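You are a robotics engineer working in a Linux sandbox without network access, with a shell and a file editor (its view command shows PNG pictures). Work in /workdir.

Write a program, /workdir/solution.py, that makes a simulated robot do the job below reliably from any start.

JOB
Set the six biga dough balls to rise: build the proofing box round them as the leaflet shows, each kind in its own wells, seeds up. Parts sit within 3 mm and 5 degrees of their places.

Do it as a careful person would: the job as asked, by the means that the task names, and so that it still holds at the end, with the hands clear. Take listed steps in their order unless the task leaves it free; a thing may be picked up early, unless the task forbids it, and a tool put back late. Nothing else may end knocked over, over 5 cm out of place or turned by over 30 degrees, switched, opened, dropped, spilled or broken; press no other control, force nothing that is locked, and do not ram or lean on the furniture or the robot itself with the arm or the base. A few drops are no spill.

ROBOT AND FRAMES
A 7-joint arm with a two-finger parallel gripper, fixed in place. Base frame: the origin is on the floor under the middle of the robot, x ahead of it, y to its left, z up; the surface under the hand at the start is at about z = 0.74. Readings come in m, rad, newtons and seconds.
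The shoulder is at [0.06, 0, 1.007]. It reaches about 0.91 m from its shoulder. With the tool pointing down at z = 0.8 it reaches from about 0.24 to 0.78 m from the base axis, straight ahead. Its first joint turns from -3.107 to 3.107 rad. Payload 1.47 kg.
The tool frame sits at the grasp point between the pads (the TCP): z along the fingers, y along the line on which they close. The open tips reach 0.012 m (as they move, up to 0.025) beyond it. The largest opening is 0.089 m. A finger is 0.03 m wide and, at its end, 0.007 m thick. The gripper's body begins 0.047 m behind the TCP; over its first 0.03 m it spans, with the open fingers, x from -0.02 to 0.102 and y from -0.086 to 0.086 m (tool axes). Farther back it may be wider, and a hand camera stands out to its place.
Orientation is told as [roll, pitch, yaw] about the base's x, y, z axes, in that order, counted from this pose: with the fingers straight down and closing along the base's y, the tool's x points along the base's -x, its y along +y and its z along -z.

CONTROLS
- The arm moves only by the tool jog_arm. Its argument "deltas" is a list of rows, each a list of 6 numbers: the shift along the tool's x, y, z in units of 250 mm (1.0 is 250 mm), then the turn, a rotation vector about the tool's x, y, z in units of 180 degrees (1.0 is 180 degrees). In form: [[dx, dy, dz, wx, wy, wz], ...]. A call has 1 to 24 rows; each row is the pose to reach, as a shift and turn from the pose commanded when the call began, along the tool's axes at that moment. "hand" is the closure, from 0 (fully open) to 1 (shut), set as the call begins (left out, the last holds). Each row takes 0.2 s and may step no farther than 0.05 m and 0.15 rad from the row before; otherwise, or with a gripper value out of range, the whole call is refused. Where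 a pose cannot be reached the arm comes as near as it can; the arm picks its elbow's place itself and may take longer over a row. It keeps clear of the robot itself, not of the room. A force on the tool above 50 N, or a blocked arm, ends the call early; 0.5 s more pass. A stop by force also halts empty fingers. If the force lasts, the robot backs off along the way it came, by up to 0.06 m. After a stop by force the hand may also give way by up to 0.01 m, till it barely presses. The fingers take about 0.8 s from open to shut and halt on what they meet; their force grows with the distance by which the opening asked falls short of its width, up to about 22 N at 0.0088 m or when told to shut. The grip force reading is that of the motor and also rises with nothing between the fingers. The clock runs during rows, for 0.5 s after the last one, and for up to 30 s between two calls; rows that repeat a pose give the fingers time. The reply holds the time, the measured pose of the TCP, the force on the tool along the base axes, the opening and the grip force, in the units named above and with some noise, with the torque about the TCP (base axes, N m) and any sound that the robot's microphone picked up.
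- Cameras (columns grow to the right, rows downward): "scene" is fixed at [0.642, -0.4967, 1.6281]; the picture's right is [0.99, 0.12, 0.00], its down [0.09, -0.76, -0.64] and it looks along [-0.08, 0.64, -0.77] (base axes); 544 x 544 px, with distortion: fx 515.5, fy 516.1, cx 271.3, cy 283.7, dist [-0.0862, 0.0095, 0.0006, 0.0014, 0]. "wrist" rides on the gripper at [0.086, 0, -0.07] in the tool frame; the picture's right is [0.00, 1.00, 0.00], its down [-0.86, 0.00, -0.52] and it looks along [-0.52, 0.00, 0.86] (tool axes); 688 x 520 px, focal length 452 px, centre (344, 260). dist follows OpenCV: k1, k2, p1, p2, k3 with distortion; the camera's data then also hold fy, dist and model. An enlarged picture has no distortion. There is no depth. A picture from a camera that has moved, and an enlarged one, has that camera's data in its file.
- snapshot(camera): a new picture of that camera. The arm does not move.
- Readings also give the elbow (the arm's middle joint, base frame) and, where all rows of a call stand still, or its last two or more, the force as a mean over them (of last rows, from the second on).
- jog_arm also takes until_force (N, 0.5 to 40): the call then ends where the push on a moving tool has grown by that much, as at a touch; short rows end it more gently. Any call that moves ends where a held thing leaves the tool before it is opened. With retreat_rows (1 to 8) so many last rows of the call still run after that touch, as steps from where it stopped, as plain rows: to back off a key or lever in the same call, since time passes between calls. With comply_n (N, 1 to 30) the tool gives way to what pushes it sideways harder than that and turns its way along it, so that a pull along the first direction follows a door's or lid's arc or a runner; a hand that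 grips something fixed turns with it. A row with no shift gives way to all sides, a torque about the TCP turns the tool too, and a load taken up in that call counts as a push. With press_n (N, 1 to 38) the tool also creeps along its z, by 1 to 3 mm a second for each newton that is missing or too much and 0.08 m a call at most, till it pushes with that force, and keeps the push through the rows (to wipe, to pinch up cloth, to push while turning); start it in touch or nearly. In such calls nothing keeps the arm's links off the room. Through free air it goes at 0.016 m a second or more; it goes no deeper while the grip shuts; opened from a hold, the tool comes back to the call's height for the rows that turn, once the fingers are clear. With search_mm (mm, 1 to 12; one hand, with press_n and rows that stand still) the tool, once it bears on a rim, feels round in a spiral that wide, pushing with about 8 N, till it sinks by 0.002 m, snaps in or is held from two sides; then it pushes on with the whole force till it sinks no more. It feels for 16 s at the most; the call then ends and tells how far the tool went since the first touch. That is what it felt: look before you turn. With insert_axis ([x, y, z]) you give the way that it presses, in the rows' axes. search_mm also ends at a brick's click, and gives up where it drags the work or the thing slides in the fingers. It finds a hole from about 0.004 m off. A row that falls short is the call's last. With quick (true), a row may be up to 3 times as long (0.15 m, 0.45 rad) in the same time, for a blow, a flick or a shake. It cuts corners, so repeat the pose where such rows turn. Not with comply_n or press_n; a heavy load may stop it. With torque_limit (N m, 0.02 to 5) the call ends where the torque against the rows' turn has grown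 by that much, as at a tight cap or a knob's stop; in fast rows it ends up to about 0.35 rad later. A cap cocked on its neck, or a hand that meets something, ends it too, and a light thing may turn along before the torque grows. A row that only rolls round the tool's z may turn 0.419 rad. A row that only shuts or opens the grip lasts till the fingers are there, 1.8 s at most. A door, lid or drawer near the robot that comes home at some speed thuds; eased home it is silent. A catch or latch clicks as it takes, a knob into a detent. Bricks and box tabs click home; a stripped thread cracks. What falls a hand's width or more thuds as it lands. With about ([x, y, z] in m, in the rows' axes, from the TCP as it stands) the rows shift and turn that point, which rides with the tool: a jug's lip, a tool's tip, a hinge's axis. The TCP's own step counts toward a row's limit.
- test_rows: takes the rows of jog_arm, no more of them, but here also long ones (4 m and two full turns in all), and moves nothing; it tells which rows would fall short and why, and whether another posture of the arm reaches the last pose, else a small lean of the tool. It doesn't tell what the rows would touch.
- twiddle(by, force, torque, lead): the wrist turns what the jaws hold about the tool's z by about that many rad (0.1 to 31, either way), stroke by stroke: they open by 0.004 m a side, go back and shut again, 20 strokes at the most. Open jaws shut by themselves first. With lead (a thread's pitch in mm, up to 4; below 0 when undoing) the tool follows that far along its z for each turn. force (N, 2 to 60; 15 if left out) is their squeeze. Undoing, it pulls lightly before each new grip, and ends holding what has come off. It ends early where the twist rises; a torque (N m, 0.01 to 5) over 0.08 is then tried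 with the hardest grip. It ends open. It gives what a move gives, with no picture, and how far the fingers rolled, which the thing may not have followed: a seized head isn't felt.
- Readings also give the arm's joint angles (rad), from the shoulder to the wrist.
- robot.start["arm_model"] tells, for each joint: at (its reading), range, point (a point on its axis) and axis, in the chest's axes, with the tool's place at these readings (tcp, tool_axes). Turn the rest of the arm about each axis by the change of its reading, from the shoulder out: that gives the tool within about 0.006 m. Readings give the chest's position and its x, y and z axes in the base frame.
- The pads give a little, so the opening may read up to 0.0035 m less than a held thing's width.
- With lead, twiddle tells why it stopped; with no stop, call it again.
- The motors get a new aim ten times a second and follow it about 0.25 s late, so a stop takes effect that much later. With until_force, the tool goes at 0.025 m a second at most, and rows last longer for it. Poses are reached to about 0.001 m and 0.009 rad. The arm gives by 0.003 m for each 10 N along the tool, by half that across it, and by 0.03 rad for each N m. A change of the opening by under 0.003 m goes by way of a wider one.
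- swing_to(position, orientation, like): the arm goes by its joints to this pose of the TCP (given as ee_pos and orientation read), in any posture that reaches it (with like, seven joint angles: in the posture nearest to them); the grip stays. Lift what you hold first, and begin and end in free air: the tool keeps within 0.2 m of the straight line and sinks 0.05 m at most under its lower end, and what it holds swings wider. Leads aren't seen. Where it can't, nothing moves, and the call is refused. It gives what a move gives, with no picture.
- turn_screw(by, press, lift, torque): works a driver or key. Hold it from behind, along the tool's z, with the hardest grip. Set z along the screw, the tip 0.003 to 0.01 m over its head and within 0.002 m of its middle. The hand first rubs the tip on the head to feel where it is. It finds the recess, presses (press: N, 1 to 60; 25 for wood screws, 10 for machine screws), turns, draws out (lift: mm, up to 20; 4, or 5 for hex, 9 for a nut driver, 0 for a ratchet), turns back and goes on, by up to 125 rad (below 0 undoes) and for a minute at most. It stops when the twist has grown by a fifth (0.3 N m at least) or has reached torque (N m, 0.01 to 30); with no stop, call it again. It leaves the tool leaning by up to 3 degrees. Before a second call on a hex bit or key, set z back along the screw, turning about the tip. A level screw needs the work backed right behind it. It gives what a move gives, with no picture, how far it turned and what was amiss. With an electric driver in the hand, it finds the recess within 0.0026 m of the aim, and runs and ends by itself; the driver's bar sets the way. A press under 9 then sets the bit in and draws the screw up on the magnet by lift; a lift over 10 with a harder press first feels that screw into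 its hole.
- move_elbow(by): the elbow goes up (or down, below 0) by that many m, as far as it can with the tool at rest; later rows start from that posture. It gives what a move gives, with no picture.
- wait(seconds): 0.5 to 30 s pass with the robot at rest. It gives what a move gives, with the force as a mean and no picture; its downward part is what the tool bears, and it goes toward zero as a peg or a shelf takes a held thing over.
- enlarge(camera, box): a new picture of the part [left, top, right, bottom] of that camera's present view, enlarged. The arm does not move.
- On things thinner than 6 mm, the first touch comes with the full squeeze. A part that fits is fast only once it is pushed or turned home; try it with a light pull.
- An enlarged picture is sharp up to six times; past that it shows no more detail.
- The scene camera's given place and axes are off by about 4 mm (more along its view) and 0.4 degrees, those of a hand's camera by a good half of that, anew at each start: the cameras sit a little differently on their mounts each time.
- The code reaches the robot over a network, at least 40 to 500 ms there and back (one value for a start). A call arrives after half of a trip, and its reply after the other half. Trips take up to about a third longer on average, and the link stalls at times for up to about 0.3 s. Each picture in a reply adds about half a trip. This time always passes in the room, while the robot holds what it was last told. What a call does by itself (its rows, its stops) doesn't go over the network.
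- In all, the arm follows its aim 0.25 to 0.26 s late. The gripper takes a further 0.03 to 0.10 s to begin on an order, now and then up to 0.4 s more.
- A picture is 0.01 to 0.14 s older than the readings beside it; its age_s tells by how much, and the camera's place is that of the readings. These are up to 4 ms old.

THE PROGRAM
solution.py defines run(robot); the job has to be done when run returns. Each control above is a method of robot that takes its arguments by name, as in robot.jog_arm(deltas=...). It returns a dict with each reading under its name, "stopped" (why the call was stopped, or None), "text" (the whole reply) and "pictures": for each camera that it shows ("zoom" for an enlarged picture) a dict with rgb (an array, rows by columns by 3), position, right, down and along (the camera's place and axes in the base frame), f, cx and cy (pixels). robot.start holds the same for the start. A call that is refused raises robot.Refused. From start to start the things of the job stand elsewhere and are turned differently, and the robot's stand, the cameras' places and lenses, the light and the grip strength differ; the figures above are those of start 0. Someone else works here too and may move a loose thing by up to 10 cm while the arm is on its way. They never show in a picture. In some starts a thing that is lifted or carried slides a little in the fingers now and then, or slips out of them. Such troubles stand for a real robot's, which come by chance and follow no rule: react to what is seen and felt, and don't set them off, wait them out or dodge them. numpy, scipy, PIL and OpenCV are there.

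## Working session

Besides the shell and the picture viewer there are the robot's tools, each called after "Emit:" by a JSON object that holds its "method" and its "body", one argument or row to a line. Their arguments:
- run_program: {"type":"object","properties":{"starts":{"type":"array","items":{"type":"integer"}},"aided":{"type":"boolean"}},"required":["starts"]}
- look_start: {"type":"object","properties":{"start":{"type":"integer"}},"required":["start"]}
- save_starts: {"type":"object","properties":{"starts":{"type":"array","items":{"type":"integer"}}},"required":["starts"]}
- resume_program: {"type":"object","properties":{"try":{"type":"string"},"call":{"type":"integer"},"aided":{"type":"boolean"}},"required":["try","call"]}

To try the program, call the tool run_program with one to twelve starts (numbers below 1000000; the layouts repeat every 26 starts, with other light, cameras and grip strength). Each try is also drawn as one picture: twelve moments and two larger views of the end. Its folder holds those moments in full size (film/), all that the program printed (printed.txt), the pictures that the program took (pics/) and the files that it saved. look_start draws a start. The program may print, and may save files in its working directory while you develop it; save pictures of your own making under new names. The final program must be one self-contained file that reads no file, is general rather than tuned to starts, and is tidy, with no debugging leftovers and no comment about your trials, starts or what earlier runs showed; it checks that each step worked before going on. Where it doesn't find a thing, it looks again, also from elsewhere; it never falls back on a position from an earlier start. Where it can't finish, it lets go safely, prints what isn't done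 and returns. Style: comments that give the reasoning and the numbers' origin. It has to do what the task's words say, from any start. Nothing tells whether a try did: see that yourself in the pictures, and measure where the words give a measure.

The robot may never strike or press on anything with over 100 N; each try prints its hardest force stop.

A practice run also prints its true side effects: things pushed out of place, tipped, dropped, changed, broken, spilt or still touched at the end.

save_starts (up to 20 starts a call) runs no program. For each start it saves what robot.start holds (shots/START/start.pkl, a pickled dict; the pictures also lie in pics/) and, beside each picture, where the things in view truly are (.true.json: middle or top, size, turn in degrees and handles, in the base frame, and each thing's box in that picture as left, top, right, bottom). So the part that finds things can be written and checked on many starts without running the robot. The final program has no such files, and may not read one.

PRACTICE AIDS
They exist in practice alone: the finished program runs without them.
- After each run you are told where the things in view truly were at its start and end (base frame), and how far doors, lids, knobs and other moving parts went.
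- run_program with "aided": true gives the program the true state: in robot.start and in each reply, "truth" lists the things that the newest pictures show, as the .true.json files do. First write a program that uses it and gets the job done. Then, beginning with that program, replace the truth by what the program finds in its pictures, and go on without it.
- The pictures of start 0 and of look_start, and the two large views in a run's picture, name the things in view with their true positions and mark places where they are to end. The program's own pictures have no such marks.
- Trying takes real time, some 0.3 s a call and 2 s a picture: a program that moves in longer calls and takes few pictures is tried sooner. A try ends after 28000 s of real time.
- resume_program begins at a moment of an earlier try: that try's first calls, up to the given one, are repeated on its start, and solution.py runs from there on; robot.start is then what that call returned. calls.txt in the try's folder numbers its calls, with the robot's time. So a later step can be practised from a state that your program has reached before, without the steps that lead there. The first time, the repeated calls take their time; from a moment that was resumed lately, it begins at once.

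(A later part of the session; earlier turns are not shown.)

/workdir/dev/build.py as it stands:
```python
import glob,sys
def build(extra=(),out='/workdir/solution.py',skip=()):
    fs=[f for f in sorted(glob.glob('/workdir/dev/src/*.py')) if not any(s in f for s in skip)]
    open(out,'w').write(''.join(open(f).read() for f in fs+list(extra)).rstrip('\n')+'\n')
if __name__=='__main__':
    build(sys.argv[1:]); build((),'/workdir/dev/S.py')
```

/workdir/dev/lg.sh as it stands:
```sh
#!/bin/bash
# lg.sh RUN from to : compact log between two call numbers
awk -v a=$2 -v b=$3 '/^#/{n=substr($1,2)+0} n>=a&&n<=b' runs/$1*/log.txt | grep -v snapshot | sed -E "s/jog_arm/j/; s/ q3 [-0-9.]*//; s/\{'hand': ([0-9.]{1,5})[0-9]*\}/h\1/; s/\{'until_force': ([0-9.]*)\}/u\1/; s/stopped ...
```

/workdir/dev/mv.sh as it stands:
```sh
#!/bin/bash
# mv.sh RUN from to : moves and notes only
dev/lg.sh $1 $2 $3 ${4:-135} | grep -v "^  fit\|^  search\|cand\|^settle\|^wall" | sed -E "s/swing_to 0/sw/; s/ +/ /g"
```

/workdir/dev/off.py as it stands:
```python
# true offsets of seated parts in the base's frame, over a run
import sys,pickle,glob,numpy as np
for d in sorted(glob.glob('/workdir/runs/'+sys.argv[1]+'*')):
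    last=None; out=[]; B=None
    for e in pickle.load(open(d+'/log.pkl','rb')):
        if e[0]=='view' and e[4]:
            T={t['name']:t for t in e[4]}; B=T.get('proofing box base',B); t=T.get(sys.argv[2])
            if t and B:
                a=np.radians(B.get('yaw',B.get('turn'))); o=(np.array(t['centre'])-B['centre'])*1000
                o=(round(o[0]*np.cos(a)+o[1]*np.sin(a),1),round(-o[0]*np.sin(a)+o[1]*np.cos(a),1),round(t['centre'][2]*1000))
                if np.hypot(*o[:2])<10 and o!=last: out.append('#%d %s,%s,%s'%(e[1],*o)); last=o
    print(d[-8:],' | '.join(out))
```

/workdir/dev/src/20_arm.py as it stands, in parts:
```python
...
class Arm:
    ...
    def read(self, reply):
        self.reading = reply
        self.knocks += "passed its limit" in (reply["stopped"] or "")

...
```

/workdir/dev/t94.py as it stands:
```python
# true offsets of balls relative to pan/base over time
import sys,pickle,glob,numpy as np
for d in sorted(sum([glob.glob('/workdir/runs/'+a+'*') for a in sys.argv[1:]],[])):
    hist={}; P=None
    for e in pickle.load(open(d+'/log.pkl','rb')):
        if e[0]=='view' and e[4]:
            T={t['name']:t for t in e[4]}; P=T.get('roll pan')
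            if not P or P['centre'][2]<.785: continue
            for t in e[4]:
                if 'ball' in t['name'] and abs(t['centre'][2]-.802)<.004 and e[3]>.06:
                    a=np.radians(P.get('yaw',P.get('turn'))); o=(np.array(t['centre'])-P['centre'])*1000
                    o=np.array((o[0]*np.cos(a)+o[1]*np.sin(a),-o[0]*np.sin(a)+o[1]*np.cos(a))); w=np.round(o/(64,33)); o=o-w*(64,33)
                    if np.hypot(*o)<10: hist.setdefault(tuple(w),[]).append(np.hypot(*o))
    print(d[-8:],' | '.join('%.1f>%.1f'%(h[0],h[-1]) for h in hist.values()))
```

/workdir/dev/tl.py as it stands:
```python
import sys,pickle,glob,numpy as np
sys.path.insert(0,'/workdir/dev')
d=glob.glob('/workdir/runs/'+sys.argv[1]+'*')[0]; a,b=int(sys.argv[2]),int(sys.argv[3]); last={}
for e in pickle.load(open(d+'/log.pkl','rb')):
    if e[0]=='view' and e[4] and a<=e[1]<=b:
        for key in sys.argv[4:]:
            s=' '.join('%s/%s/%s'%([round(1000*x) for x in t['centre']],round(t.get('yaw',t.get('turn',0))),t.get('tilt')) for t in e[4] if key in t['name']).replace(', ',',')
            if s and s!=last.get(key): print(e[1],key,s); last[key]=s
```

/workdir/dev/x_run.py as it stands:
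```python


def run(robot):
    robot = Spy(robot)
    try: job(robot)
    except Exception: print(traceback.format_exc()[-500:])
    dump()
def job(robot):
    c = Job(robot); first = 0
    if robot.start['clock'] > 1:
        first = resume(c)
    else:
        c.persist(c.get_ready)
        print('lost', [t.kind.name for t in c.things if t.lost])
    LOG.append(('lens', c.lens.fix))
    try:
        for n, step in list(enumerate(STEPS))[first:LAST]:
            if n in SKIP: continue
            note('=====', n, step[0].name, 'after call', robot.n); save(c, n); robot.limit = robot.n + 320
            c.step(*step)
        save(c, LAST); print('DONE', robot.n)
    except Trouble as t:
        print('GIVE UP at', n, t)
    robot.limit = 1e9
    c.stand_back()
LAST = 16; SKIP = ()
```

```bash
cd /workdir; python3 - <<'E'
import glob,collections,re
n=collections.Counter(); s=collections.defaultdict(list)
for d in sorted(glob.glob('runs/0*')):
    try: L=open(d+'/log.txt').read().split('\n')
    except: continue
    cur=None
    for l in L:
        if l.startswith('====='):
            cur=re.sub(r'=+ \d+ | after.*','',l); n[cur]+=1
        if l.startswith('#') and 'left the t' in l: s[cur].append(d[5:]+':'+l.split()[0])
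for k in n: print(k,n[k],s[k])
E
```

```text
===== terracotta warming tile 2 []
===== wooden rail 2 []
===== roll pan 1 []
===== floured dough ball 1 []
terracotta warming tile 60 ['024_start58:#33', '034_start221:#37', '034_start224:#48']
wooden rail 110 ['024_start52:#81', '032_start83:#64', '034_start218:#90', '036_start15:#136']
roll pan 52 ['024_start52:#180', '024_start58:#165', '034_start215:#134']
floured dough ball 91 ['014_start0:#162', '014_start0:#175', '014_start0:#188', '014_start0:#201', '014_start0:#214', '025_start52:#178', '032_start124:#204', '032_start78:#222', '034_start220:#164', '034_start221:#198', '034_start226:#165', '034_start226:#197']
poppy seed dough ball 77 ['025_start53:#465', '025_start58:#326', '032_start83:#254']
long side pane 73 ['034_start221:#399']
short side pane 64 ['023_start44:#121', '032_start78:#500']
proofing box lid 31 ['032_start78:#541', '034_start218:#471']
dial thermometer 27 []
flax seed dough ball 63 ['026_start53:#308', '027_start62:#234', '029_start73:#316', '029_start73:#330', '032_start78:#336', '034_start215:#401']
```

```bash
cd /workdir; for a in "034_start221 393 416" "032_start78 494 512" "023_start44 116 128"; do echo == $a; dev/mv.sh $a 120; done; python3 dev/tl.py 034_start221 395 420 "long side pane" | cut -c1-260 | head; python3 dev/tl.py 032_start78 496 512 "short side pane" | cut -c1-260 | head
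```

```text
== 034_start221 393 416
#394 864.2 j 3 u4 [651.9,373.8,887.4] F [-0.9,-0.2,-0.2] [0.03,-0.03,0.03] gap 14.8/0N 
#396 867.7 j 11 u4 [650.9,373.6,847.1] F [0.3,0.5,1.4] [-0.01,0.,0.] gap 14.8/0N 
#397 868.8 j 1 h1.0 [650.8,373.6,846.3] F [-0.2,0.2,0.3] [0.02,0.02,0.01] gap 4.8/22N 
#398 870.5 j 5 [651.1,373.3,877.5] F [0.4,-0.1,0.7] [-0.01,0.02,-0.05] gap 0.0/19N 
#399 871.5 j 6 [650.8,373.3,876.7] F [-0.2,0.8,-0.4] [0.04,0.,-0.03] gap 0.0/18N stopped in row 1: the held thing left 
TROUBLE a move ended early (stopped in row 1: the held thing left the tool; the commanded pose is now the measured one)
#400 872.7 j 2 [651.,373.6,898.2] F [-0.4,-0.2,-0.5] [0.,-0.03,0.] gap 0.0/18N 
#401 874.4 j 1 h0.0 [651.2,373.6,897.9] F [0.4,-0.1,-0.3] [0.02,0.01,-0.03] gap 88.8/0N 
#402 876.8 sw [625.6,318.4,1083.6] F [-0.3,0.2,0.2] [-0.02,0.02,0.01] gap 88.8/0N 
#404 879.5 sw [656.7,330.1,1086.2] F [-0.6,-0.1,-0.8] [0.,0.,-0.02] gap 88.8/0N 
FOUND long side pane [653.44,343.49,747.72] -76.59 1.708e-06
#406 884.2 j 1 h0.831 [657.6,329.1,1086.1] F [0.7,0.,0.4] [0.,-0.06,0.] gap 14.4/0N 
#407 888.6 sw [662.1,308.,906.3] F [0.,-0.2,0.] [-0.01,0.03,-0.03] gap 14.4/0N 
#409 890.8 j 2 u4 [661.2,307.9,886.5] F [0.1,0.6,0.] [0.,0.,-0.02] gap 14.5/0N 
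#411 894.2 j 11 u4 [662.1,308.1,845.5] F [0.6,0.2,-0.3] [0.,0.02,0.04] gap 14.5/0N 
#412 895.5 j 1 h1.0 [661.9,308.1,845.3] F [-0.6,0.8,-0.6] [-0.01,-0.03,0.] gap 4.8/22N 
#413 897.2 j 5 [662.3,308.3,875.1] F [-0.2,0.1,-0.7] [-0.03,0.,0.06] gap 4.8/21N 
#414 899.1 j 6 [662.6,307.6,971.8] F [0.1,-0.2,-0.7] [-0.02,-0.01,-0.06] gap 4.8/22N 
#416 905.1 j 20 [617.3,169.6,973.1] F [0.9,0.4,-0.1] [0.03,-0.02,0.] gap 4.8/22N 
== 032_start78 494 512
#494 1052.4 sw [272.8,604.2,907.5] F [-0.7,0.,-0.2] [-0.04,-0.04,0.02] gap 14.7/0N 
#496 1054.3 j 3 u4 [272.8,603.8,887.4] F [0.1,-0.6,0.1] [0.01,-0.01,0.] gap 14.7/0N 
#498 1057.4 j 10 u4 [272.7,604.,847.3] F [-0.3,0.6,-0.4] [0.03,-0.01,0.] gap 14.7/0N 
#499 1058.4 j 1 h1.0 [272.7,604.,847.5] F [-0.3,0.1,0.3] [-0.02,0.,0.01] gap 4.8/24N 
#500 1060.5 j 5 [274.4,604.1,877.6] F [0.2,0.2,-0.7] [0.02,0.,0.02] gap 0.0/20N stopped in row 5: the held thing left t
TROUBLE a move ended early (stopped in row 5: the held thing left the tool; the commanded pose is now the measured one)
#501 1061.5 j 2 [275.1,603.3,897.6] F [-0.7,0.7,0.7] [0.,0.02,0.] gap 0.0/21N 
#502 1063.3 j 1 h0.0 [275.1,603.2,897.2] F [0.4,0.6,0.] [0.01,-0.02,0.] gap 88.6/0N 
#503 1065.3 sw [264.8,563.3,1057.8] F [-0.2,0.7,-0.8] [-0.01,0.01,-0.02] gap 88.6/0N 
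#505 1067.9 sw [230.9,631.5,1053.9] F [0.3,0.1,-0.2] [0.04,0.03,0.01] gap 88.6/0N 
FOUND short side pane [274.16,595.65,746.72] -50.42 2.7e-06
#507 1071.5 j 1 h0.831 [231.4,631.4,1054.] F [0.,0.,0.6] [-0.03,0.03,0.02] gap 15.6/0N 
#508 1072.9 sw [270.5,600.8,905.4] F [0.8,0.,-0.7] [-0.01,0.01,0.] gap 15.6/0N 
#510 1074.8 j 2 u4 [268.3,600.7,884.8] F [0.2,0.2,-0.4] [-0.04,0.03,0.02] gap 15.6/0N 
#512 1077.8 j 10 u4 [270.7,600.5,846.3] F [0.2,0.4,0.2] [0.,-0.01,-0.01] gap 15.6/0N 
== 023_start44 116 128
#116 232.2 j 3 u4 [264.9,621.3,895.8] F [0.2,0.3,0.] [-0.01,0.,0.02] gap 14.9/0N 
#118 235.2 j 10 u4 [264.,621.,855.9] F [1.1,0.4,0.7] [-0.01,0.01,-0.01] gap 14.9/0N 
#119 236.3 j 1 h1.0 [263.6,621.,855.8] F [0.3,0.,-0.7] [0.01,-0.01,-0.01] gap 4.9/27N 
#120 237.9 j 5 [264.,619.8,886.7] F [-0.3,0.2,-0.6] [-0.01,-0.03,-0.01] gap 4.9/27N 
#121 239.9 j 6 [263.5,620.,981.5] F [0.3,-0.2,0.2] [0.01,-0.02,-0.03] gap 0.2/22N stopped in row 6: the held thing left
TROUBLE a move ended early (stopped in row 6: the held thing left the tool; the commanded pose is now the measured one)
#122 241.5 j 1 h0.0 [263.5,619.9,981.4] F [-0.7,0.3,1.4] [-0.01,0.,0.03] gap 88.9/0N 
#123 244.0 sw [256.3,579.,1055.5] F [-0.9,0.3,-1.1] [0.01,0.01,0.02] gap 88.9/0N 
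#125 246.5 sw [208.4,655.5,1050.] F [-0.2,0.1,-0.8] [0.01,0.01,0.02] gap 88.9/0N 
#127 251.7 sw [341.,610.3,1049.4] F [0.2,-0.4,0.3] [-0.05,0.,0.] gap 88.9/0N 
395 long side pane [658,337,797]/-77/1 [437,81,809]/87/0
403 long side pane [655,343,797]/-77/2 [437,81,809]/87/0
415 long side pane [656,342,924]/-76/1 [437,81,809]/87/0
418 long side pane [611,124,925]/87/0 [437,81,809]/87/0
497 short side pane [508,217,809]/45/0 [276,599,797]/-50/1
504 short side pane [508,217,809]/45/0 [275,597,797]/-50/1
```

```bash
cd /workdir; python3 dev/build.py dev/x_debug.py dev/x_run.py; df -h . | tail -1
```

```text
/dev/vda        252G  2.1G   80G   3% /
```

Emit:
{"method": "run_program", "body": {
  "starts": [234,235,236,239,249,251,253,255,256,258],
  "aided": true
}}

```text
start 234: the program ran to its end; ended at 1008 s after 497 calls; force stops 0; side effects: none; picture: runs/037_start234/film.png
truly, at the start (base frame, m): proofing box base middle [0.426, 0.299, 0.799], turned -45.0 degrees; terracotta warming tile middle [0.277, 0.217, 0.748], turned 157.0 degrees; roll pan middle [0.682, 0.154, 0.752], turned -42.0 degrees; wooden rail middle [0.472, 0.438, 0.75], turned 139.0 degrees; wooden rail middle [0.58, 0.394, 0.75], turned -44.0 degrees; floured dough ball middle [0.426, 0.054, 0.77], turned -169.0 degrees; floured dough ball middle [0.636, -0.137, 0.758], turned 97.0 degrees; poppy seed dough ball middle [0.824, 0.194, 0.758], turned 147.0 degrees; poppy seed dough ball middle [0.535, 0.11, 0.77], turned -45.0 degrees; flax seed dough ball middle [0.561, -0.038, 0.77], turned -15.0 degrees; flax seed dough ball middle [0.725, 0.286, 0.758], turned 23.0 degrees; short side pane middle [0.245, 0.573, 0.797], turned -50.0 degrees; short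 side pane middle [0.276, 0.599, 0.797], turned -50.0 degrees; long side pane middle [0.307, 0.624, 0.797], turned -50.0 degrees; long side pane middle [0.338, 0.65, 0.797], turned -50.0 degrees; proofing box lid middle [0.164, 0.449, 0.759], turned -44.0 degrees
truly, at the end (base frame, m): proofing box base middle [0.426, 0.299, 0.799], turned -45.0 degrees; roll pan middle [0.426, 0.299, 0.792], turned -45.0 degrees; floured dough ball middle [0.403, 0.276, 0.802], turned -139.0 degrees; floured dough ball middle [0.448, 0.322, 0.802], turned 142.0 degrees; poppy seed dough ball middle [0.494, 0.277, 0.802], turned 145.0 degrees; poppy seed dough ball middle [0.358, 0.321, 0.802], turned -75.0 degrees; flax seed dough ball middle [0.404, 0.369, 0.802], turned -120.0 degrees; flax seed dough ball middle [0.448, 0.23, 0.802], turned 158.0 degrees; short side pane middle [0.508, 0.217, 0.809], turned 45.0 degrees; short side pane middle [0.346, 0.381, 0.809], turned -135.0 degrees; long side pane middle [0.365, 0.239, 0.809], turned -45.0 degrees; long side pane middle [0.487, 0.36, 0.809], turned -45.0 degrees; proofing box lid middle [0.428, 0.299, 0.868], turned 135.0 degrees; dial thermometer middle [0.429, 0.299, 0.865], turned 42.0 degrees; leaflet middle [0.72, 0.504, 0.873], turned -45.0 degrees
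lost []
DONE 496

start 235: the program ran to its end; ended at 956 s after 514 calls; force stops 0; side effects: none; picture: runs/037_start235/film.png
truly, at the start (base frame, m): proofing box base middle [0.474, -0.043, 0.799], turned -91.0 degrees; terracotta warming tile middle [0.324, 0.026, 0.748], turned -92.0 degrees; roll pan middle [0.645, -0.338, 0.752], turned -174.0 degrees; wooden rail middle [0.598, -0.04, 0.75], turned -90.0 degrees; wooden rail middle [0.647, -0.065, 0.75], turned -102.0 degrees; floured dough ball middle [0.298, -0.199, 0.764], turned -179.0 degrees; floured dough ball middle [0.469, -0.519, 0.758], turned 63.0 degrees; poppy seed dough ball middle [0.35, -0.381, 0.77], turned 108.0 degrees; poppy seed dough ball middle [0.369, -0.522, 0.758], turned 32.0 degrees; flax seed dough ball middle [0.433, -0.378, 0.77], turned -47.0 degrees; flax seed dough ball middle [0.291, -0.49, 0.758], turned -76.0 degrees; short side pane middle [0.529, 0.248, 0.797], turned -97.0 degrees; short side pane middle [0.569, 0.244, 0.797], turned -97.0 degrees; long side pane middle [0.608, 0.239, 0.797], turned -97.0 degrees; long side pane middle [0.648, 0.234, 0.797], turned -97.0 degrees; proofing box lid middle [0.39, 0.344, 0.759], turned 91.0 degrees
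truly, at the end (base frame, m): proofing box base middle [0.474, -0.043, 0.799], turned -91.0 degrees; roll pan middle [0.473, -0.044, 0.792], turned -91.0 degrees; floured dough ball middle [0.508, -0.044, 0.802], turned -91.0 degrees; floured dough ball middle [0.441, -0.043, 0.802], turned -132.0 degrees; poppy seed dough ball middle [0.507, -0.11, 0.802], turned -118.0 degrees; poppy seed dough ball middle [0.441, 0.02, 0.802], turned -13.0 degrees; flax seed dough ball middle [0.508, 0.021, 0.802], turned 178.0 degrees; flax seed dough ball middle [0.441, -0.106, 0.802], turned 148.0 degrees; short side pane middle [0.476, 0.072, 0.809], turned -1.0 degrees; short side pane middle [0.473, -0.159, 0.809], turned -1.0 degrees; long side pane middle [0.559, -0.044, 0.809], turned -91.0 degrees; long side pane middle [0.388, -0.043, 0.809], turned -91.0 degrees; proofing box lid middle [0.473, -0.042, 0.868], turned -91.0 degrees; dial thermometer middle [0.472, -0.042, 0.865], turned -71.0 degrees; leaflet middle [0.8, -0.017, 0.873], turned -93.0 degrees; slotted pane stand middle [0.589, 0.241, 0.755], turned -97.0 degrees
lost []
DONE 513

start 236: the program ran to its end; ended at 1332 s after 617 calls; force stops 0; side effects: none; picture: runs/037_start236/film.png
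truly, at the start (base frame, m): proofing box base middle [0.463, 0.11, 0.799], turned -90.0 degrees; terracotta warming tile middle [0.315, 0.09, 0.748], turned -97.0 degrees; roll pan middle [0.566, -0.147, 0.752], turned -80.0 degrees; wooden rail middle [0.591, 0.198, 0.75], turned 92.0 degrees; wooden rail middle [0.652, 0.161, 0.75], turned -79.0 degrees; floured dough ball middle [0.419, -0.136, 0.77], turned -12.0 degrees; floured dough ball middle [0.608, -0.389, 0.758], turned -81.0 degrees; poppy seed dough ball middle [0.302, -0.189, 0.77], turned 85.0 degrees; poppy seed dough ball middle [0.409, -0.068, 0.77], turned -93.0 degrees; flax seed dough ball middle [0.451, -0.329, 0.758], turned -130.0 degrees; flax seed dough ball middle [0.423, -0.228, 0.77], turned -155.0 degrees; short side pane middle [0.513, 0.417, 0.797], turned -88.0 degrees; short side pane middle [0.553, 0.418, 0.797], turned -88.0 degrees; long side pane middle [0.593, 0.42, 0.797], turned -88.0 degrees; long side pane middle [0.633, 0.421, 0.797], turned -88.0 degrees; proofing box lid middle [0.377, 0.403, 0.759], turned -89.0 degrees
truly, at the end (base frame, m): proofing box base middle [0.463, 0.11, 0.799], turned -90.0 degrees; roll pan middle [0.463, 0.112, 0.792], turned 90.0 degrees; wooden rail middle [0.513, 0.11, 0.77], turned 90.0 degrees; wooden rail middle [0.413, 0.11, 0.77], turned 90.0 degrees; floured dough ball middle [0.496, 0.111, 0.802], turned 92.0 degrees; floured dough ball middle [0.429, 0.112, 0.802], turned 84.0 degrees; poppy seed dough ball middle [0.431, 0.174, 0.802], turned -139.0 degrees; poppy seed dough ball middle [0.496, 0.048, 0.802], turned -33.0 degrees; flax seed dough ball middle [0.429, 0.047, 0.802], turned 141.0 degrees; flax seed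 dough ball middle [0.495, 0.176, 0.802], turned 70.0 degrees; short side pane middle [0.463, 0.225, 0.809], turned -180.0 degrees; short side pane middle [0.464, -0.005, 0.809], turned -180.0 degrees; long side pane middle [0.548, 0.11, 0.809], turned 90.0 degrees; long side pane middle [0.378, 0.111, 0.809], turned 90.0 degrees; proofing box lid middle [0.462, 0.109, 0.868], turned 90.0 degrees; dial thermometer middle [0.462, 0.108, 0.865], turned -138.0 degrees
lost []
Trying again: the terracotta warming tile does not go in.
Trying again: the poppy seed dough ball lies 3.0 mm off.
DONE 616

start 239: the program ran to its end; ended at 1304 s after 658 calls; force stops 0; side effects: none; picture: runs/037_start239/film.png
truly, at the start (base frame, m): proofing box base middle [0.435, 0.26, 0.799], turned -40.0 degrees; terracotta warming tile middle [0.383, 0.087, 0.748], turned 135.0 degrees; roll pan middle [0.73, 0.164, 0.752], turned -49.0 degrees; wooden rail middle [0.523, 0.378, 0.75], turned 125.0 degrees; wooden rail middle [0.573, 0.409, 0.75], turned -45.0 degrees; floured dough ball middle [0.749, -0.149, 0.758], turned -40.0 degrees; floured dough ball middle [0.732, -0.062, 0.77], turned -70.0 degrees; poppy seed dough ball middle [0.585, -0.068, 0.77], turned -42.0 degrees; poppy seed dough ball middle [0.511, -0.011, 0.77], turned 3.0 degrees; flax seed dough ball middle [0.658, -0.197, 0.758], turned -18.0 degrees; flax seed dough ball middle [0.638, -0.009, 0.77], turned -42.0 degrees; short side pane middle [0.308, 0.497, 0.797], turned -41.0 degrees; short side pane middle [0.334, 0.527, 0.797], turned -41.0 degrees; long side pane middle [0.36, 0.557, 0.797], turned -41.0 degrees; long side pane middle [0.387, 0.588, 0.797], turned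 -41.0 degrees; proofing box lid middle [0.186, 0.41, 0.759], turned -43.0 degrees
truly, at the end (base frame, m): proofing box base middle [0.435, 0.26, 0.799], turned -40.0 degrees; roll pan middle [0.436, 0.26, 0.792], turned -40.0 degrees; floured dough ball middle [0.457, 0.285, 0.802], turned -35.0 degrees; floured dough ball middle [0.416, 0.234, 0.802], turned -32.0 degrees; poppy seed dough ball middle [0.507, 0.244, 0.802], turned 128.0 degrees; poppy seed dough ball middle [0.366, 0.277, 0.802], turned 178.0 degrees; flax seed dough ball middle [0.408, 0.326, 0.802], turned 170.0 degrees; flax seed dough ball middle [0.465, 0.194, 0.802], turned -139.0 degrees; short side pane middle [0.523, 0.185, 0.809], turned 50.0 degrees; short side pane middle [0.348, 0.334, 0.809], turned -130.0 degrees; long side pane middle [0.38, 0.195, 0.809], turned -40.0 degrees; long side pane middle [0.489, 0.325, 0.809], turned -40.0 degrees; proofing box lid middle [0.436, 0.26, 0.868], turned -40.0 degrees; dial thermometer middle [0.858, -0.022, 0.776], turned -32.0 degrees
lost []
Trying again: the poppy seed dough ball lies 2.3 mm off.
Trying again: a move ended early (stopped in row 1: the held thing left the tool; the commanded pose is now the measured one).
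Trying again: there is no way to take the dial thermometer.
Trying again: the hand touched something on its way.
Trying again: there is no way to take the dial thermometer.
Trying again: there is no way to take the dial thermometer.
Trying again: there is no way to take the dial thermometer.
Trying again: there is no way to take the dial thermometer.
Trying again: the hand touched something on its way.
GIVE UP at 15 there is no way to take the dial thermometer

start 249: the program ran to its end; ended at 1171 s after 596 calls; force stops 0; side effects: none; picture: runs/037_start249/film.png
truly, at the start (base frame, m): proofing box base middle [0.467, -0.044, 0.799], turned -97.0 degrees; terracotta warming tile middle [0.306, -0.044, 0.748], turned -93.0 degrees; roll pan middle [0.558, -0.305, 0.752], turned -95.0 degrees; wooden rail middle [0.609, -0.067, 0.75], turned -88.0 degrees; wooden rail middle [0.654, -0.063, 0.75], turned -94.0 degrees; floured dough ball middle [0.37, -0.524, 0.758], turned -170.0 degrees; floured dough ball middle [0.398, -0.3, 0.77], turned 132.0 degrees; poppy seed dough ball middle [0.386, -0.395, 0.77], turned 7.0 degrees; poppy seed dough ball middle [0.264, -0.491, 0.763], turned -180.0 degrees; flax seed dough ball middle [0.312, -0.161, 0.758], turned 92.0 degrees; flax seed dough ball middle [0.469, -0.499, 0.758], turned -150.0 degrees; short side pane middle [0.533, 0.201, 0.797], turned -82.0 degrees; short side pane middle [0.572, 0.207, 0.797], turned -82.0 degrees; long side pane middle [0.612, 0.212, 0.797], turned -82.0 degrees; long side pane middle [0.652, 0.217, 0.797], turned -82.0 degrees; proofing box lid middle [0.386, 0.274, 0.759], turned -92.0 degrees
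truly, at the end (base frame, m): proofing box base middle [0.467, -0.044, 0.799], turned -97.0 degrees; roll pan middle [0.467, -0.045, 0.792], turned -97.0 degrees; floured dough ball middle [0.434, -0.042, 0.802], turned -9.0 degrees; floured dough ball middle [0.5, -0.049, 0.802], turned -70.0 degrees; poppy seed dough ball middle [0.492, -0.113, 0.802], turned -160.0 degrees; poppy seed dough ball middle [0.442, 0.022, 0.802], turned 91.0 degrees; flax seed dough ball middle [0.506, 0.013, 0.802], turned 114.0 degrees; flax seed dough ball middle [0.426, -0.104, 0.802], turned 68.0 degrees; short side pane middle [0.482, 0.071, 0.809], turned 173.0 degrees; short side pane middle [0.453, -0.158, 0.809], turned 173.0 degrees; long side pane middle [0.552, -0.055, 0.809], turned 83.0 degrees; long side pane middle [0.383, -0.034, 0.809], turned 83.0 degrees; proofing box lid middle [0.468, -0.044, 0.868], turned -97.0 degrees; dial thermometer middle [0.468, -0.045, 0.865], turned 31.0 degrees; leaflet middle [0.802, -0.04, 0.873], turned -93.0 degrees; slotted pane stand middle [0.591, 0.209, 0.755], turned -82.0 degrees
lost []
Trying again: a move ended early (stopped in row 7: the held thing left the tool; the commanded pose is now the measured one).
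Trying again: the poppy seed dough ball lies 2.3 mm off.
Trying again: a move ended early (stopped in row 12: the held thing left the tool; the commanded pose is now the measured one).
DONE 595

start 251: the program ran to its end; ended at 1078 s after 541 calls; force stops 0; side effects: none; picture: runs/037_start251/film.png
truly, at the start (base frame, m): proofing box base middle [0.398, 0.337, 0.799], turned -47.0 degrees; terracotta warming tile middle [0.269, 0.221, 0.748], turned -44.0 degrees; roll pan middle [0.682, 0.199, 0.752], turned -138.0 degrees; wooden rail middle [0.502, 0.416, 0.75], turned -43.0 degrees; wooden rail middle [0.576, 0.41, 0.75], turned -45.0 degrees; floured dough ball middle [0.352, 0.12, 0.758], turned -97.0 degrees; floured dough ball middle [0.555, 0.084, 0.77], turned -91.0 degrees; poppy seed dough ball middle [0.604, -0.083, 0.758], turned -19.0 degrees; poppy seed dough ball middle [0.64, 0.015, 0.77], turned 143.0 degrees; flax seed dough ball middle [0.833, 0.048, 0.758], turned -122.0 degrees; flax seed dough ball middle [0.467, 0.055, 0.77], turned 145.0 degrees; short side pane middle [0.223, 0.589, 0.797], turned -30.0 degrees; short side pane middle [0.243, 0.623, 0.797], turned -30.0 degrees; long side pane middle [0.263, 0.658, 0.797], turned -30.0 degrees; long side pane middle [0.283, 0.693, 0.797], turned -30.0 degrees; proofing box lid middle [0.136, 0.453, 0.759], turned -46.0 degrees
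truly, at the end (base frame, m): proofing box base middle [0.398, 0.337, 0.799], turned -47.0 degrees; roll pan middle [0.399, 0.337, 0.792], turned 133.0 degrees; floured dough ball middle [0.376, 0.314, 0.802], turned -69.0 degrees; floured dough ball middle [0.423, 0.359, 0.802], turned -94.0 degrees; poppy seed dough ball middle [0.467, 0.313, 0.802], turned 24.0 degrees; poppy seed dough ball middle [0.333, 0.361, 0.802], turned 111.0 degrees; flax seed dough ball middle [0.379, 0.407, 0.802], turned -78.0 degrees; flax seed dough ball middle [0.419, 0.27, 0.802], turned 23.0 degrees; short side pane middle [0.477, 0.253, 0.809], turned 43.0 degrees; short side pane middle [0.32, 0.421, 0.809], turned 43.0 degrees; long side pane middle [0.336, 0.28, 0.809], turned -47.0 degrees; long side pane middle [0.461, 0.395, 0.809], turned -47.0 degrees; proofing box lid middle [0.4, 0.336, 0.868], turned 133.0 degrees; dial thermometer middle [0.4, 0.336, 0.865], turned 113.0 degrees; leaflet middle [0.647, 0.591, 0.873], turned -46.0 degrees
lost []
Trying again: the dial thermometer had to be laid down first.
DONE 540

start 253: the program ran to its end; ended at 955 s after 501 calls; force stops 0; side effects: none; picture: runs/037_start253/film.png
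truly, at the start (base frame, m): proofing box base middle [0.426, 0.299, 0.799], turned -45.0 degrees; terracotta warming tile middle [0.274, 0.234, 0.748], turned -31.0 degrees; roll pan middle [0.696, 0.197, 0.752], turned -39.0 degrees; wooden rail middle [0.55, 0.383, 0.75], turned 122.0 degrees; wooden rail middle [0.262, 0.358, 0.75], turned 44.0 degrees; floured dough ball middle [0.537, -0.008, 0.77], turned 93.0 degrees; floured dough ball middle [0.846, -0.009, 0.758], turned 141.0 degrees; poppy seed dough ball middle [0.665, -0.087, 0.758], turned -138.0 degrees; poppy seed dough ball middle [0.459, 0.03, 0.77], turned -162.0 degrees; flax seed dough ball middle [0.716, -0.015, 0.758], turned -96.0 degrees; flax seed dough ball middle [0.578, 0.098, 0.77], turned 92.0 degrees; short side pane middle [0.277, 0.567, 0.797], turned -17.0 degrees; short side pane middle [0.288, 0.605, 0.797], turned -17.0 degrees; long side pane middle [0.3, 0.644, 0.797], turned -17.0 degrees; long side pane middle [0.312, 0.682, 0.797], turned -17.0 degrees; proofing box lid middle [0.124, 0.459, 0.759], turned -49.0 degrees
truly, at the end (base frame, m): proofing box base middle [0.426, 0.299, 0.799], turned -45.0 degrees; roll pan middle [0.427, 0.299, 0.792], turned -45.0 degrees; floured dough ball middle [0.405, 0.276, 0.802], turned 137.0 degrees; floured dough ball middle [0.451, 0.322, 0.802], turned 172.0 degrees; poppy seed dough ball middle [0.495, 0.277, 0.802], turned -78.0 degrees; poppy seed dough ball middle [0.358, 0.32, 0.802], turned -12.0 degrees; flax seed dough ball middle [0.405, 0.367, 0.802], turned 10.0 degrees; flax seed dough ball middle [0.45, 0.231, 0.802], turned -28.0 degrees; short side pane middle [0.508, 0.217, 0.809], turned 45.0 degrees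; short side pane middle [0.346, 0.381, 0.809], turned -135.0 degrees; long side pane middle [0.366, 0.239, 0.809], turned -45.0 degrees; long side pane middle [0.486, 0.359, 0.809], turned -45.0 degrees; proofing box lid middle [0.427, 0.299, 0.868], turned 135.0 degrees; dial thermometer middle [0.426, 0.299, 0.865], turned -134.0 degrees; leaflet middle [0.719, 0.526, 0.873], turned -46.0 degrees
lost []
DONE 500

start 255: the program ran to its end; ended at 980 s after 542 calls; force stops 0; side effects: none; picture: runs/037_start255/film.png
truly, at the start (base frame, m): proofing box base middle [0.519, 0.067, 0.799], turned -88.0 degrees; terracotta warming tile middle [0.345, 0.063, 0.748], turned -91.0 degrees; roll pan middle [0.595, -0.217, 0.752], turned -92.0 degrees; wooden rail middle [0.648, 0.122, 0.75], turned -87.0 degrees; wooden rail middle [0.693, 0.06, 0.75], turned -90.0 degrees; floured dough ball middle [0.345, 0.186, 0.758], turned 18.0 degrees; floured dough ball middle [0.33, -0.334, 0.764], turned -18.0 degrees; poppy seed dough ball middle [0.467, -0.326, 0.77], turned 137.0 degrees; poppy seed dough ball middle [0.37, -0.064, 0.758], turned -43.0 degrees; flax seed dough ball middle [0.53, -0.456, 0.758], turned 170.0 degrees; flax seed dough ball middle [0.328, -0.172, 0.763], turned -109.0 degrees; short side pane middle [0.569, 0.393, 0.797], turned -82.0 degrees; short side pane middle [0.609, 0.399, 0.797], turned -82.0 degrees; long side pane middle [0.648, 0.404, 0.797], turned -82.0 degrees; long side pane middle [0.688, 0.41, 0.797], turned -82.0 degrees; proofing box lid middle [0.427, 0.372, 0.759], turned -93.0 degrees
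truly, at the end (base frame, m): proofing box base middle [0.519, 0.067, 0.799], turned -88.0 degrees; roll pan middle [0.519, 0.068, 0.792], turned 92.0 degrees; floured dough ball middle [0.486, 0.065, 0.802], turned 4.0 degrees; floured dough ball middle [0.552, 0.069, 0.802], turned -27.0 degrees; poppy seed dough ball middle [0.554, 0.004, 0.802], turned -87.0 degrees; poppy seed dough ball middle [0.484, 0.129, 0.802], turned -57.0 degrees; flax seed dough ball middle [0.549, 0.132, 0.802], turned -147.0 degrees; flax seed dough ball middle [0.488, 0.0, 0.802], turned -63.0 degrees; short side pane middle [0.523, -0.047, 0.809], turned -178.0 degrees; short side pane middle [0.515, 0.182, 0.809], turned 2.0 degrees; long side pane middle [0.434, 0.064, 0.809], turned -88.0 degrees; long side pane middle [0.603, 0.07, 0.809], turned -88.0 degrees; proofing box lid middle [0.518, 0.067, 0.868], turned -88.0 degrees; dial thermometer middle [0.519, 0.068, 0.865], turned 130.0 degrees; leaflet middle [0.828, 0.053, 0.873], turned -87.0 degrees
lost []
Trying again: a move ended early (stopped in row 8: the held thing left the tool; the commanded pose is now the measured one).
Trying again: a move ended early (stopped in row 6: the held thing left the tool; the commanded pose is now the measured one).
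DONE 541

start 256: the program ran to its end; ended at 1879 s after 972 calls; force stops 0; side effects: proof pane3 is still touched; picture: runs/037_start256/film.png
truly, at the start (base frame, m): proofing box base middle [0.474, -0.027, 0.799], turned -89.0 degrees; terracotta warming tile middle [0.324, 0.018, 0.748], turned 94.0 degrees; roll pan middle [0.546, -0.303, 0.752], turned -89.0 degrees; wooden rail middle [0.6, -0.048, 0.75], turned -90.0 degrees; wooden rail middle [0.65, -0.006, 0.75], turned 78.0 degrees; floured dough ball middle [0.297, -0.282, 0.77], turned 165.0 degrees; floured dough ball middle [0.368, -0.363, 0.77], turned 40.0 degrees; poppy seed dough ball middle [0.398, -0.493, 0.758], turned 158.0 degrees; poppy seed dough ball middle [0.425, -0.252, 0.77], turned 156.0 degrees; flax seed dough ball middle [0.284, -0.484, 0.758], turned -79.0 degrees; flax seed dough ball middle [0.35, -0.191, 0.764], turned 166.0 degrees; short side pane middle [0.513, 0.223, 0.797], turned -87.0 degrees; short side pane middle [0.553, 0.225, 0.797], turned -87.0 degrees; long side pane middle [0.593, 0.227, 0.797], turned -87.0 degrees; long side pane middle [0.633, 0.229, 0.797], turned -87.0 degrees; proofing box lid middle [0.382, 0.286, 0.759], turned -91.0 degrees
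truly, at the end (base frame, m): proofing box base middle [0.474, -0.027, 0.799], turned -89.0 degrees; roll pan middle [0.473, -0.027, 0.792], turned -89.0 degrees; wooden rail middle [0.424, -0.027, 0.77], turned -89.0 degrees; floured dough ball middle [0.442, -0.027, 0.802], turned 135.0 degrees; floured dough ball middle [0.507, -0.028, 0.802], turned 68.0 degrees; poppy seed dough ball middle [0.508, -0.091, 0.802], turned -113.0 degrees; poppy seed dough ball middle [0.439, 0.037, 0.802], turned 112.0 degrees; flax seed dough ball middle [0.505, 0.036, 0.802], turned 116.0 degrees; flax seed dough ball middle [0.442, -0.093, 0.802], turned 2.0 degrees; short side pane middle [0.514, 0.223, 0.797], turned -87.0 degrees; short side pane middle [0.554, 0.225, 0.797], turned -87.0 degrees; long side pane middle [0.594, 0.227, 0.797], turned -87.0 degrees; long side pane middle [0.56, -0.027, 0.905], turned -89.0 degrees; proofing box lid middle [0.382, 0.286, 0.759], turned -91.0 degrees; dial thermometer middle [0.785, -0.325, 0.753], turned -117.0 degrees; leaflet middle [0.805, -0.001, 0.873], turned -90.0 degrees
lost ['short side pane', 'pane stand', 'floured dough ball']
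Trying again: a move ended early (stopped in row 7: the held thing left the tool; the commanded pose is now the measured one).
Trying again: the floured dough ball is not where it was.
Trying again: a move ended early (stopped in row 7: the held thing left the tool; the commanded pose is now the measured one).
Trying again: the hand touched something on its way.
Trying again: the hand touched something on its way.
Trying again: the hand touched something on its way.
Trying again: the hand touched something on its way.
Trying again: the hand touched something on its way.
Trying again: the hand touched something on its way.
Trying again: the long side pane does not go in.
Trying again: the long side pane does not go in.
Trying again: the long side pane does not go in.
Trying again: the long side pane does not go in.
Trying again: the long side pane does not go in.
Trying again: the long side pane does not go in.
, line 234, in move
    stop = self.jog([p for start, goal in zip((self.aim, *corners), corners)
                     for p in self.line(start, goal, step, spin) + [goal]])
  File "solution.py", line 203, in jog
    self.read(self.robot.jog_arm(deltas=rows, **options))
              ~~~~~~~~~~~~~~~~~~^^^^^^^^^^^^^^^^^^^^^^^^
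  File "solution.py", line 2311, in call
    if s.n > s.limit: raise SystemError('call limit')
                      ^^^^^^^^^^^^^^^^^^^^^^^^^^^^^^^
SystemError: call limit

start 258: the program ran to its end; ended at 1006 s after 527 calls; force stops 0; side effects: none; picture: runs/037_start258/film.png
truly, at the start (base frame, m): proofing box base middle [0.409, 0.323, 0.799], turned -43.0 degrees; terracotta warming tile middle [0.281, 0.22, 0.748], turned 155.0 degrees; roll pan middle [0.645, 0.202, 0.752], turned -46.0 degrees; wooden rail middle [0.519, 0.384, 0.75], turned -45.0 degrees; wooden rail middle [0.598, 0.404, 0.75], turned -37.0 degrees; floured dough ball middle [0.467, 0.042, 0.77], turned -98.0 degrees; floured dough ball middle [0.745, 0.263, 0.758], turned -48.0 degrees; poppy seed dough ball middle [0.565, 0.093, 0.77], turned -9.0 degrees; poppy seed dough ball middle [0.57, -0.105, 0.758], turned 142.0 degrees; flax seed dough ball middle [0.64, -0.06, 0.758], turned -129.0 degrees; flax seed dough ball middle [0.744, -0.037, 0.758], turned 76.0 degrees; short side pane middle [0.262, 0.561, 0.797], turned -56.0 degrees; short side pane middle [0.296, 0.583, 0.797], turned -56.0 degrees; long side pane middle [0.329, 0.605, 0.797], turned -56.0 degrees; long side pane middle [0.362, 0.627, 0.797], turned -56.0 degrees; proofing box lid middle [0.133, 0.453, 0.759], turned -48.0 degrees
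truly, at the end (base frame, m): proofing box base middle [0.409, 0.323, 0.799], turned -43.0 degrees; roll pan middle [0.409, 0.323, 0.792], turned -43.0 degrees; floured dough ball middle [0.432, 0.347, 0.802], turned -67.0 degrees; floured dough ball middle [0.388, 0.3, 0.802], turned -166.0 degrees; poppy seed dough ball middle [0.34, 0.343, 0.802], turned 142.0 degrees; poppy seed dough ball middle [0.479, 0.303, 0.802], turned -126.0 degrees; flax seed dough ball middle [0.433, 0.257, 0.802], turned 22.0 degrees; flax seed dough ball middle [0.385, 0.392, 0.802], turned -22.0 degrees; short side pane middle [0.492, 0.244, 0.809], turned 47.0 degrees; short side pane middle [0.325, 0.402, 0.809], turned -133.0 degrees; long side pane middle [0.351, 0.261, 0.809], turned -43.0 degrees; long side pane middle [0.468, 0.385, 0.809], turned -43.0 degrees; proofing box lid middle [0.407, 0.323, 0.868], turned 137.0 degrees; dial thermometer middle [0.407, 0.322, 0.865], turned -109.0 degrees; leaflet middle [0.676, 0.54, 0.873], turned -43.0 degrees; slotted pane stand middle [0.313, 0.595, 0.755], turned -57.0 degrees
lost []
Trying again: the terracotta warming tile is not where it was.
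DONE 526
```

```bash
cd /workdir; python3 dev/t94.py 037; python3 dev/off.py 037 "roll pan"; for d in runs/037*; do echo $d $(grep -E "^pan" $d/log.txt | tr '\n' ' '); done
```

```text
start234 0.5>1.4 | 1.4>0.5 | 1.1>0.6 | 1.1>0.6 | 1.4>1.4 | 0.4>0.4
start235 1.1>1.1 | 1.2>2.1 | 0.6>0.6 | 2.6>2.6 | 2.5>2.5 | 1.8>1.8
start236 1.0>1.0 | 0.0>1.0 | 2.2>2.2 | 0.0>0.0 | 1.4>1.4 | 1.0>1.0
start239 0.4>0.4 | 1.4>1.4 | 0.8>0.8 | 2.5>1.2 | 0.6>0.5 | 1.3>1.3
start249 1.1>1.1 | 0.2>0.2 | 3.2>0.5 | 0.5>0.5 | 0.7>0.7 | 2.2>2.2
start251 0.5>0.5 | 1.2>1.2 | 0.4>0.4 | 1.8>1.8 | 0.8>0.8 | 2.4>2.4
start253 0.7>0.7 | 1.4>1.4 | 0.6>0.6 | 1.0>1.0 | 0.6>0.6 | 1.2>1.2
start255 1.0>0.2 | 1.8>1.8 | 0.3>1.2 | 1.2>1.8 | 1.1>1.3 | 1.9>2.9
start256 1.2>1.9 | 2.1>2.0 | 1.6>1.8 | 1.1>0.4 | 1.6>1.6 | 1.7>1.7
start258 0.5>0.5 | 2.8>1.9 | 0.8>0.8 | 0.6>0.6 | 1.3>1.3 | 1.9>1.8
start234 #119 -0.7,0.7,797 | #127 0.7,-0.7,792 | #260 0.0,0.0,792
start235 #124 -1.0,1.0,795 | #132 1.0,-1.0,792
start236 #203 -1.0,0.0,796 | #208 -1.0,0.0,792 | #317 -2.0,0.0,792
start239 #119 0.6,-0.8,795 | #127 0.0,0.0,792 | #353 0.8,0.6,792
start249 #160 -1.0,-0.1,796 | #166 -0.0,0.0,792 | #387 1.0,0.1,792
start251 #123 0.7,0.7,796 | #131 0.7,0.7,792 | #367 0.0,0.0,792 | #447 0.7,0.7,792
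start253 #116 0.0,0.0,795 | #123 0.7,0.7,792
start255 #147 -0.0,-1.0,792 | #153 -1.0,0.0,792 | #254 0.0,0.0,792 | #342 1.0,1.0,792 | #358 1.1,2.0,792 | #360 -1.0,0.0,792
start256 #160 -2.0,-1.0,795 | #168 0.0,0.0,792 | #225 1.0,-0.0,792 | #304 2.0,-0.0,792 | #642 1.0,-0.0,792 | #644 -0.0,-1.0,792 | #650 -1.0,-1.0,792 | #719 -0.0,-1.0,792
start258 #133 0.7,0.7,795 | #141 0.0,0.0,792
runs/037_start234 pan [-0.25,-0.38,0.] -0.04059
runs/037_start235 pan [-0.86,0.52,0.] 0.05569
runs/037_start236 pan [1.06,0.04,0.] 0.09476
runs/037_start239 pan [0.57,0.64,0.] 0.1798
runs/037_start249 pan [-1.38,-0.33,0.] 0.06278
runs/037_start251 pan [0.47,0.72,0.] -0.1086
runs/037_start253 pan [0.86,0.89,0.] 0.205
runs/037_start255 pan [0.85,1.14,0.] 0.2243 pan [-0.33,-0.06,0.] 0.261
runs/037_start256 pan [2.37,0.13,-0.] -0.452 pan [-0.36,-0.38,-0.] -0.2373
runs/037_start258 pan [-0.47,0.32,0.] -0.07676
```

```bash
cd /workdir; f=runs/037_start256/log.txt; awk '/^#/{n=$1} /=====|TROUBLE|FOUND|LOST|^lay|^slid/{print n,$0}' $f | cut -c1-120; sed -n '1,/=====/p' $f | grep "cand.*pane" | cut -c1-100
```

```text
#20 FOUND proofing box base [471.35,-23.47,741.35] -88.54 0
#20 FOUND roll pan [545.22,-298.43,741.14] -88.74 0
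#20 FOUND proofing box lid [377.76,287.44,742.44] 89.39 0
#20 FOUND terracotta warming tile [319.03,20.51,743.] -85.48 0
#20 FOUND leaflet [802.45,2.74,742.79] -90.34 1.708e-06
#20 FOUND long side pane [629.84,231.29,747.51] -87.07 0
#20 FOUND long side pane [589.54,229.13,746.33] -87.08 1.708e-06
#20 FOUND wooden rail [645.93,-3.17,740.86] 77.7 0
#20 FOUND wooden rail [597.26,-45.37,746.84] -89.65 0
#20 FOUND poppy seed dough ball [423.,-248.,752.] -0 0
#20 FOUND poppy seed dough ball [398.,-488.5,740.] -0 0
#20 FOUND flax seed dough ball [285.,-478.5,744.5] -0 0
#20 FOUND flax seed dough ball [351.,-192.,752.] -0 0
#20 FOUND floured dough ball [297.5,-278.5,752.] -0 0
#20 FOUND floured board [356.51,-322.08,739.45] 87.38 1.708e-06
#20 FOUND thermometer block [536.61,-470.66,740.89] 0.167 0
#20 FOUND dial thermometer [810.76,-339.86,741.08] -14.82 72.02
#42 FOUND short side pane [550.13,226.97,745.92] -86.9 1.708e-06
#52 ===== 0 terracotta warming tile after call 52
#75 ===== 1 wooden rail after call 75
#102 ===== 2 wooden rail after call 102
#111 TROUBLE a move ended early (stopped in row 7: the held thing left the tool; the commanded pose is now the measured 
#116 FOUND wooden rail [647.2,-16.66,741.53] 77.06 0
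#144 ===== 3 roll pan after call 144
#168 ===== 4 floured dough ball after call 168
#175 FOUND floured dough ball [368.,-364.,752.] -0 0
#181 TROUBLE the floured dough ball is not where it was
#197 FOUND floured dough ball [368.,-364.,752.] -0 0
#231 ===== 5 floured dough ball after call 231
#273 ===== 6 poppy seed dough ball after call 273
#304 ===== 7 poppy seed dough ball after call 304
#336 ===== 8 flax seed dough ball after call 336
#351 TROUBLE a move ended early (stopped in row 7: the held thing left the tool; the commanded pose is now the measured 
#356 FOUND flax seed dough ball [275.,-485.,740.] -0 0
#388 ===== 9 flax seed dough ball after call 388
#403 TROUBLE the hand touched something on its way
#425 FOUND short side pane [514.61,222.34,749.47] -87.03 1.708e-06
#438 TROUBLE the hand touched something on its way
#473 TROUBLE the hand touched something on its way
#508 TROUBLE the hand touched something on its way
#543 TROUBLE the hand touched something on its way
#578 TROUBLE the hand touched something on its way
#652 ===== 10 long side pane after call 652
#716 TROUBLE the long side pane does not go in
#755 TROUBLE the long side pane does not go in
#797 TROUBLE the long side pane does not go in
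#845 TROUBLE the long side pane does not go in
#900 TROUBLE the long side pane does not go in
#953 TROUBLE the long side pane does not go in
   cand long side pane 0.5371443 0.5524 [629.84,231.29,747.51] 0
   cand long side pane 0.43549624 0.5295 [589.54,229.13,746.33] 1.708e-06
   cand long side pane 0.3379893 0.3284 [508.93,255.4,749.91] 1.708e-06
   cand long side pane 0.33034915 0.2145 [675.22,-587.06,748.] 0
   cand short side pane 0.3804836 0.443 [549.98,226.86,745.98] 1.708e-06
   cand short side pane 0.43554106 0.4108 [509.72,225.16,747.47] 1.708e-06
   cand short side pane 0.31483865 0.1511 [668.03,-587.04,748.01] 0
   cand short side pane 0.3401423 0.1248 [524.68,-587.13,747.98] 0
   cand short side pane 0.38840577 0.4654 [550.13,226.97,745.92] 1.708e-06
   cand short side pane 0.41196314 0.4425 [510.03,225.01,746.48] 1.708e-06
   cand short side pane 0.23054484 0.2281 [511.69,198.32,745.78] 2.091e-06
   cand short side pane 0.22152102 0.2219 [509.1,252.35,745.45] 1.207e-06
```

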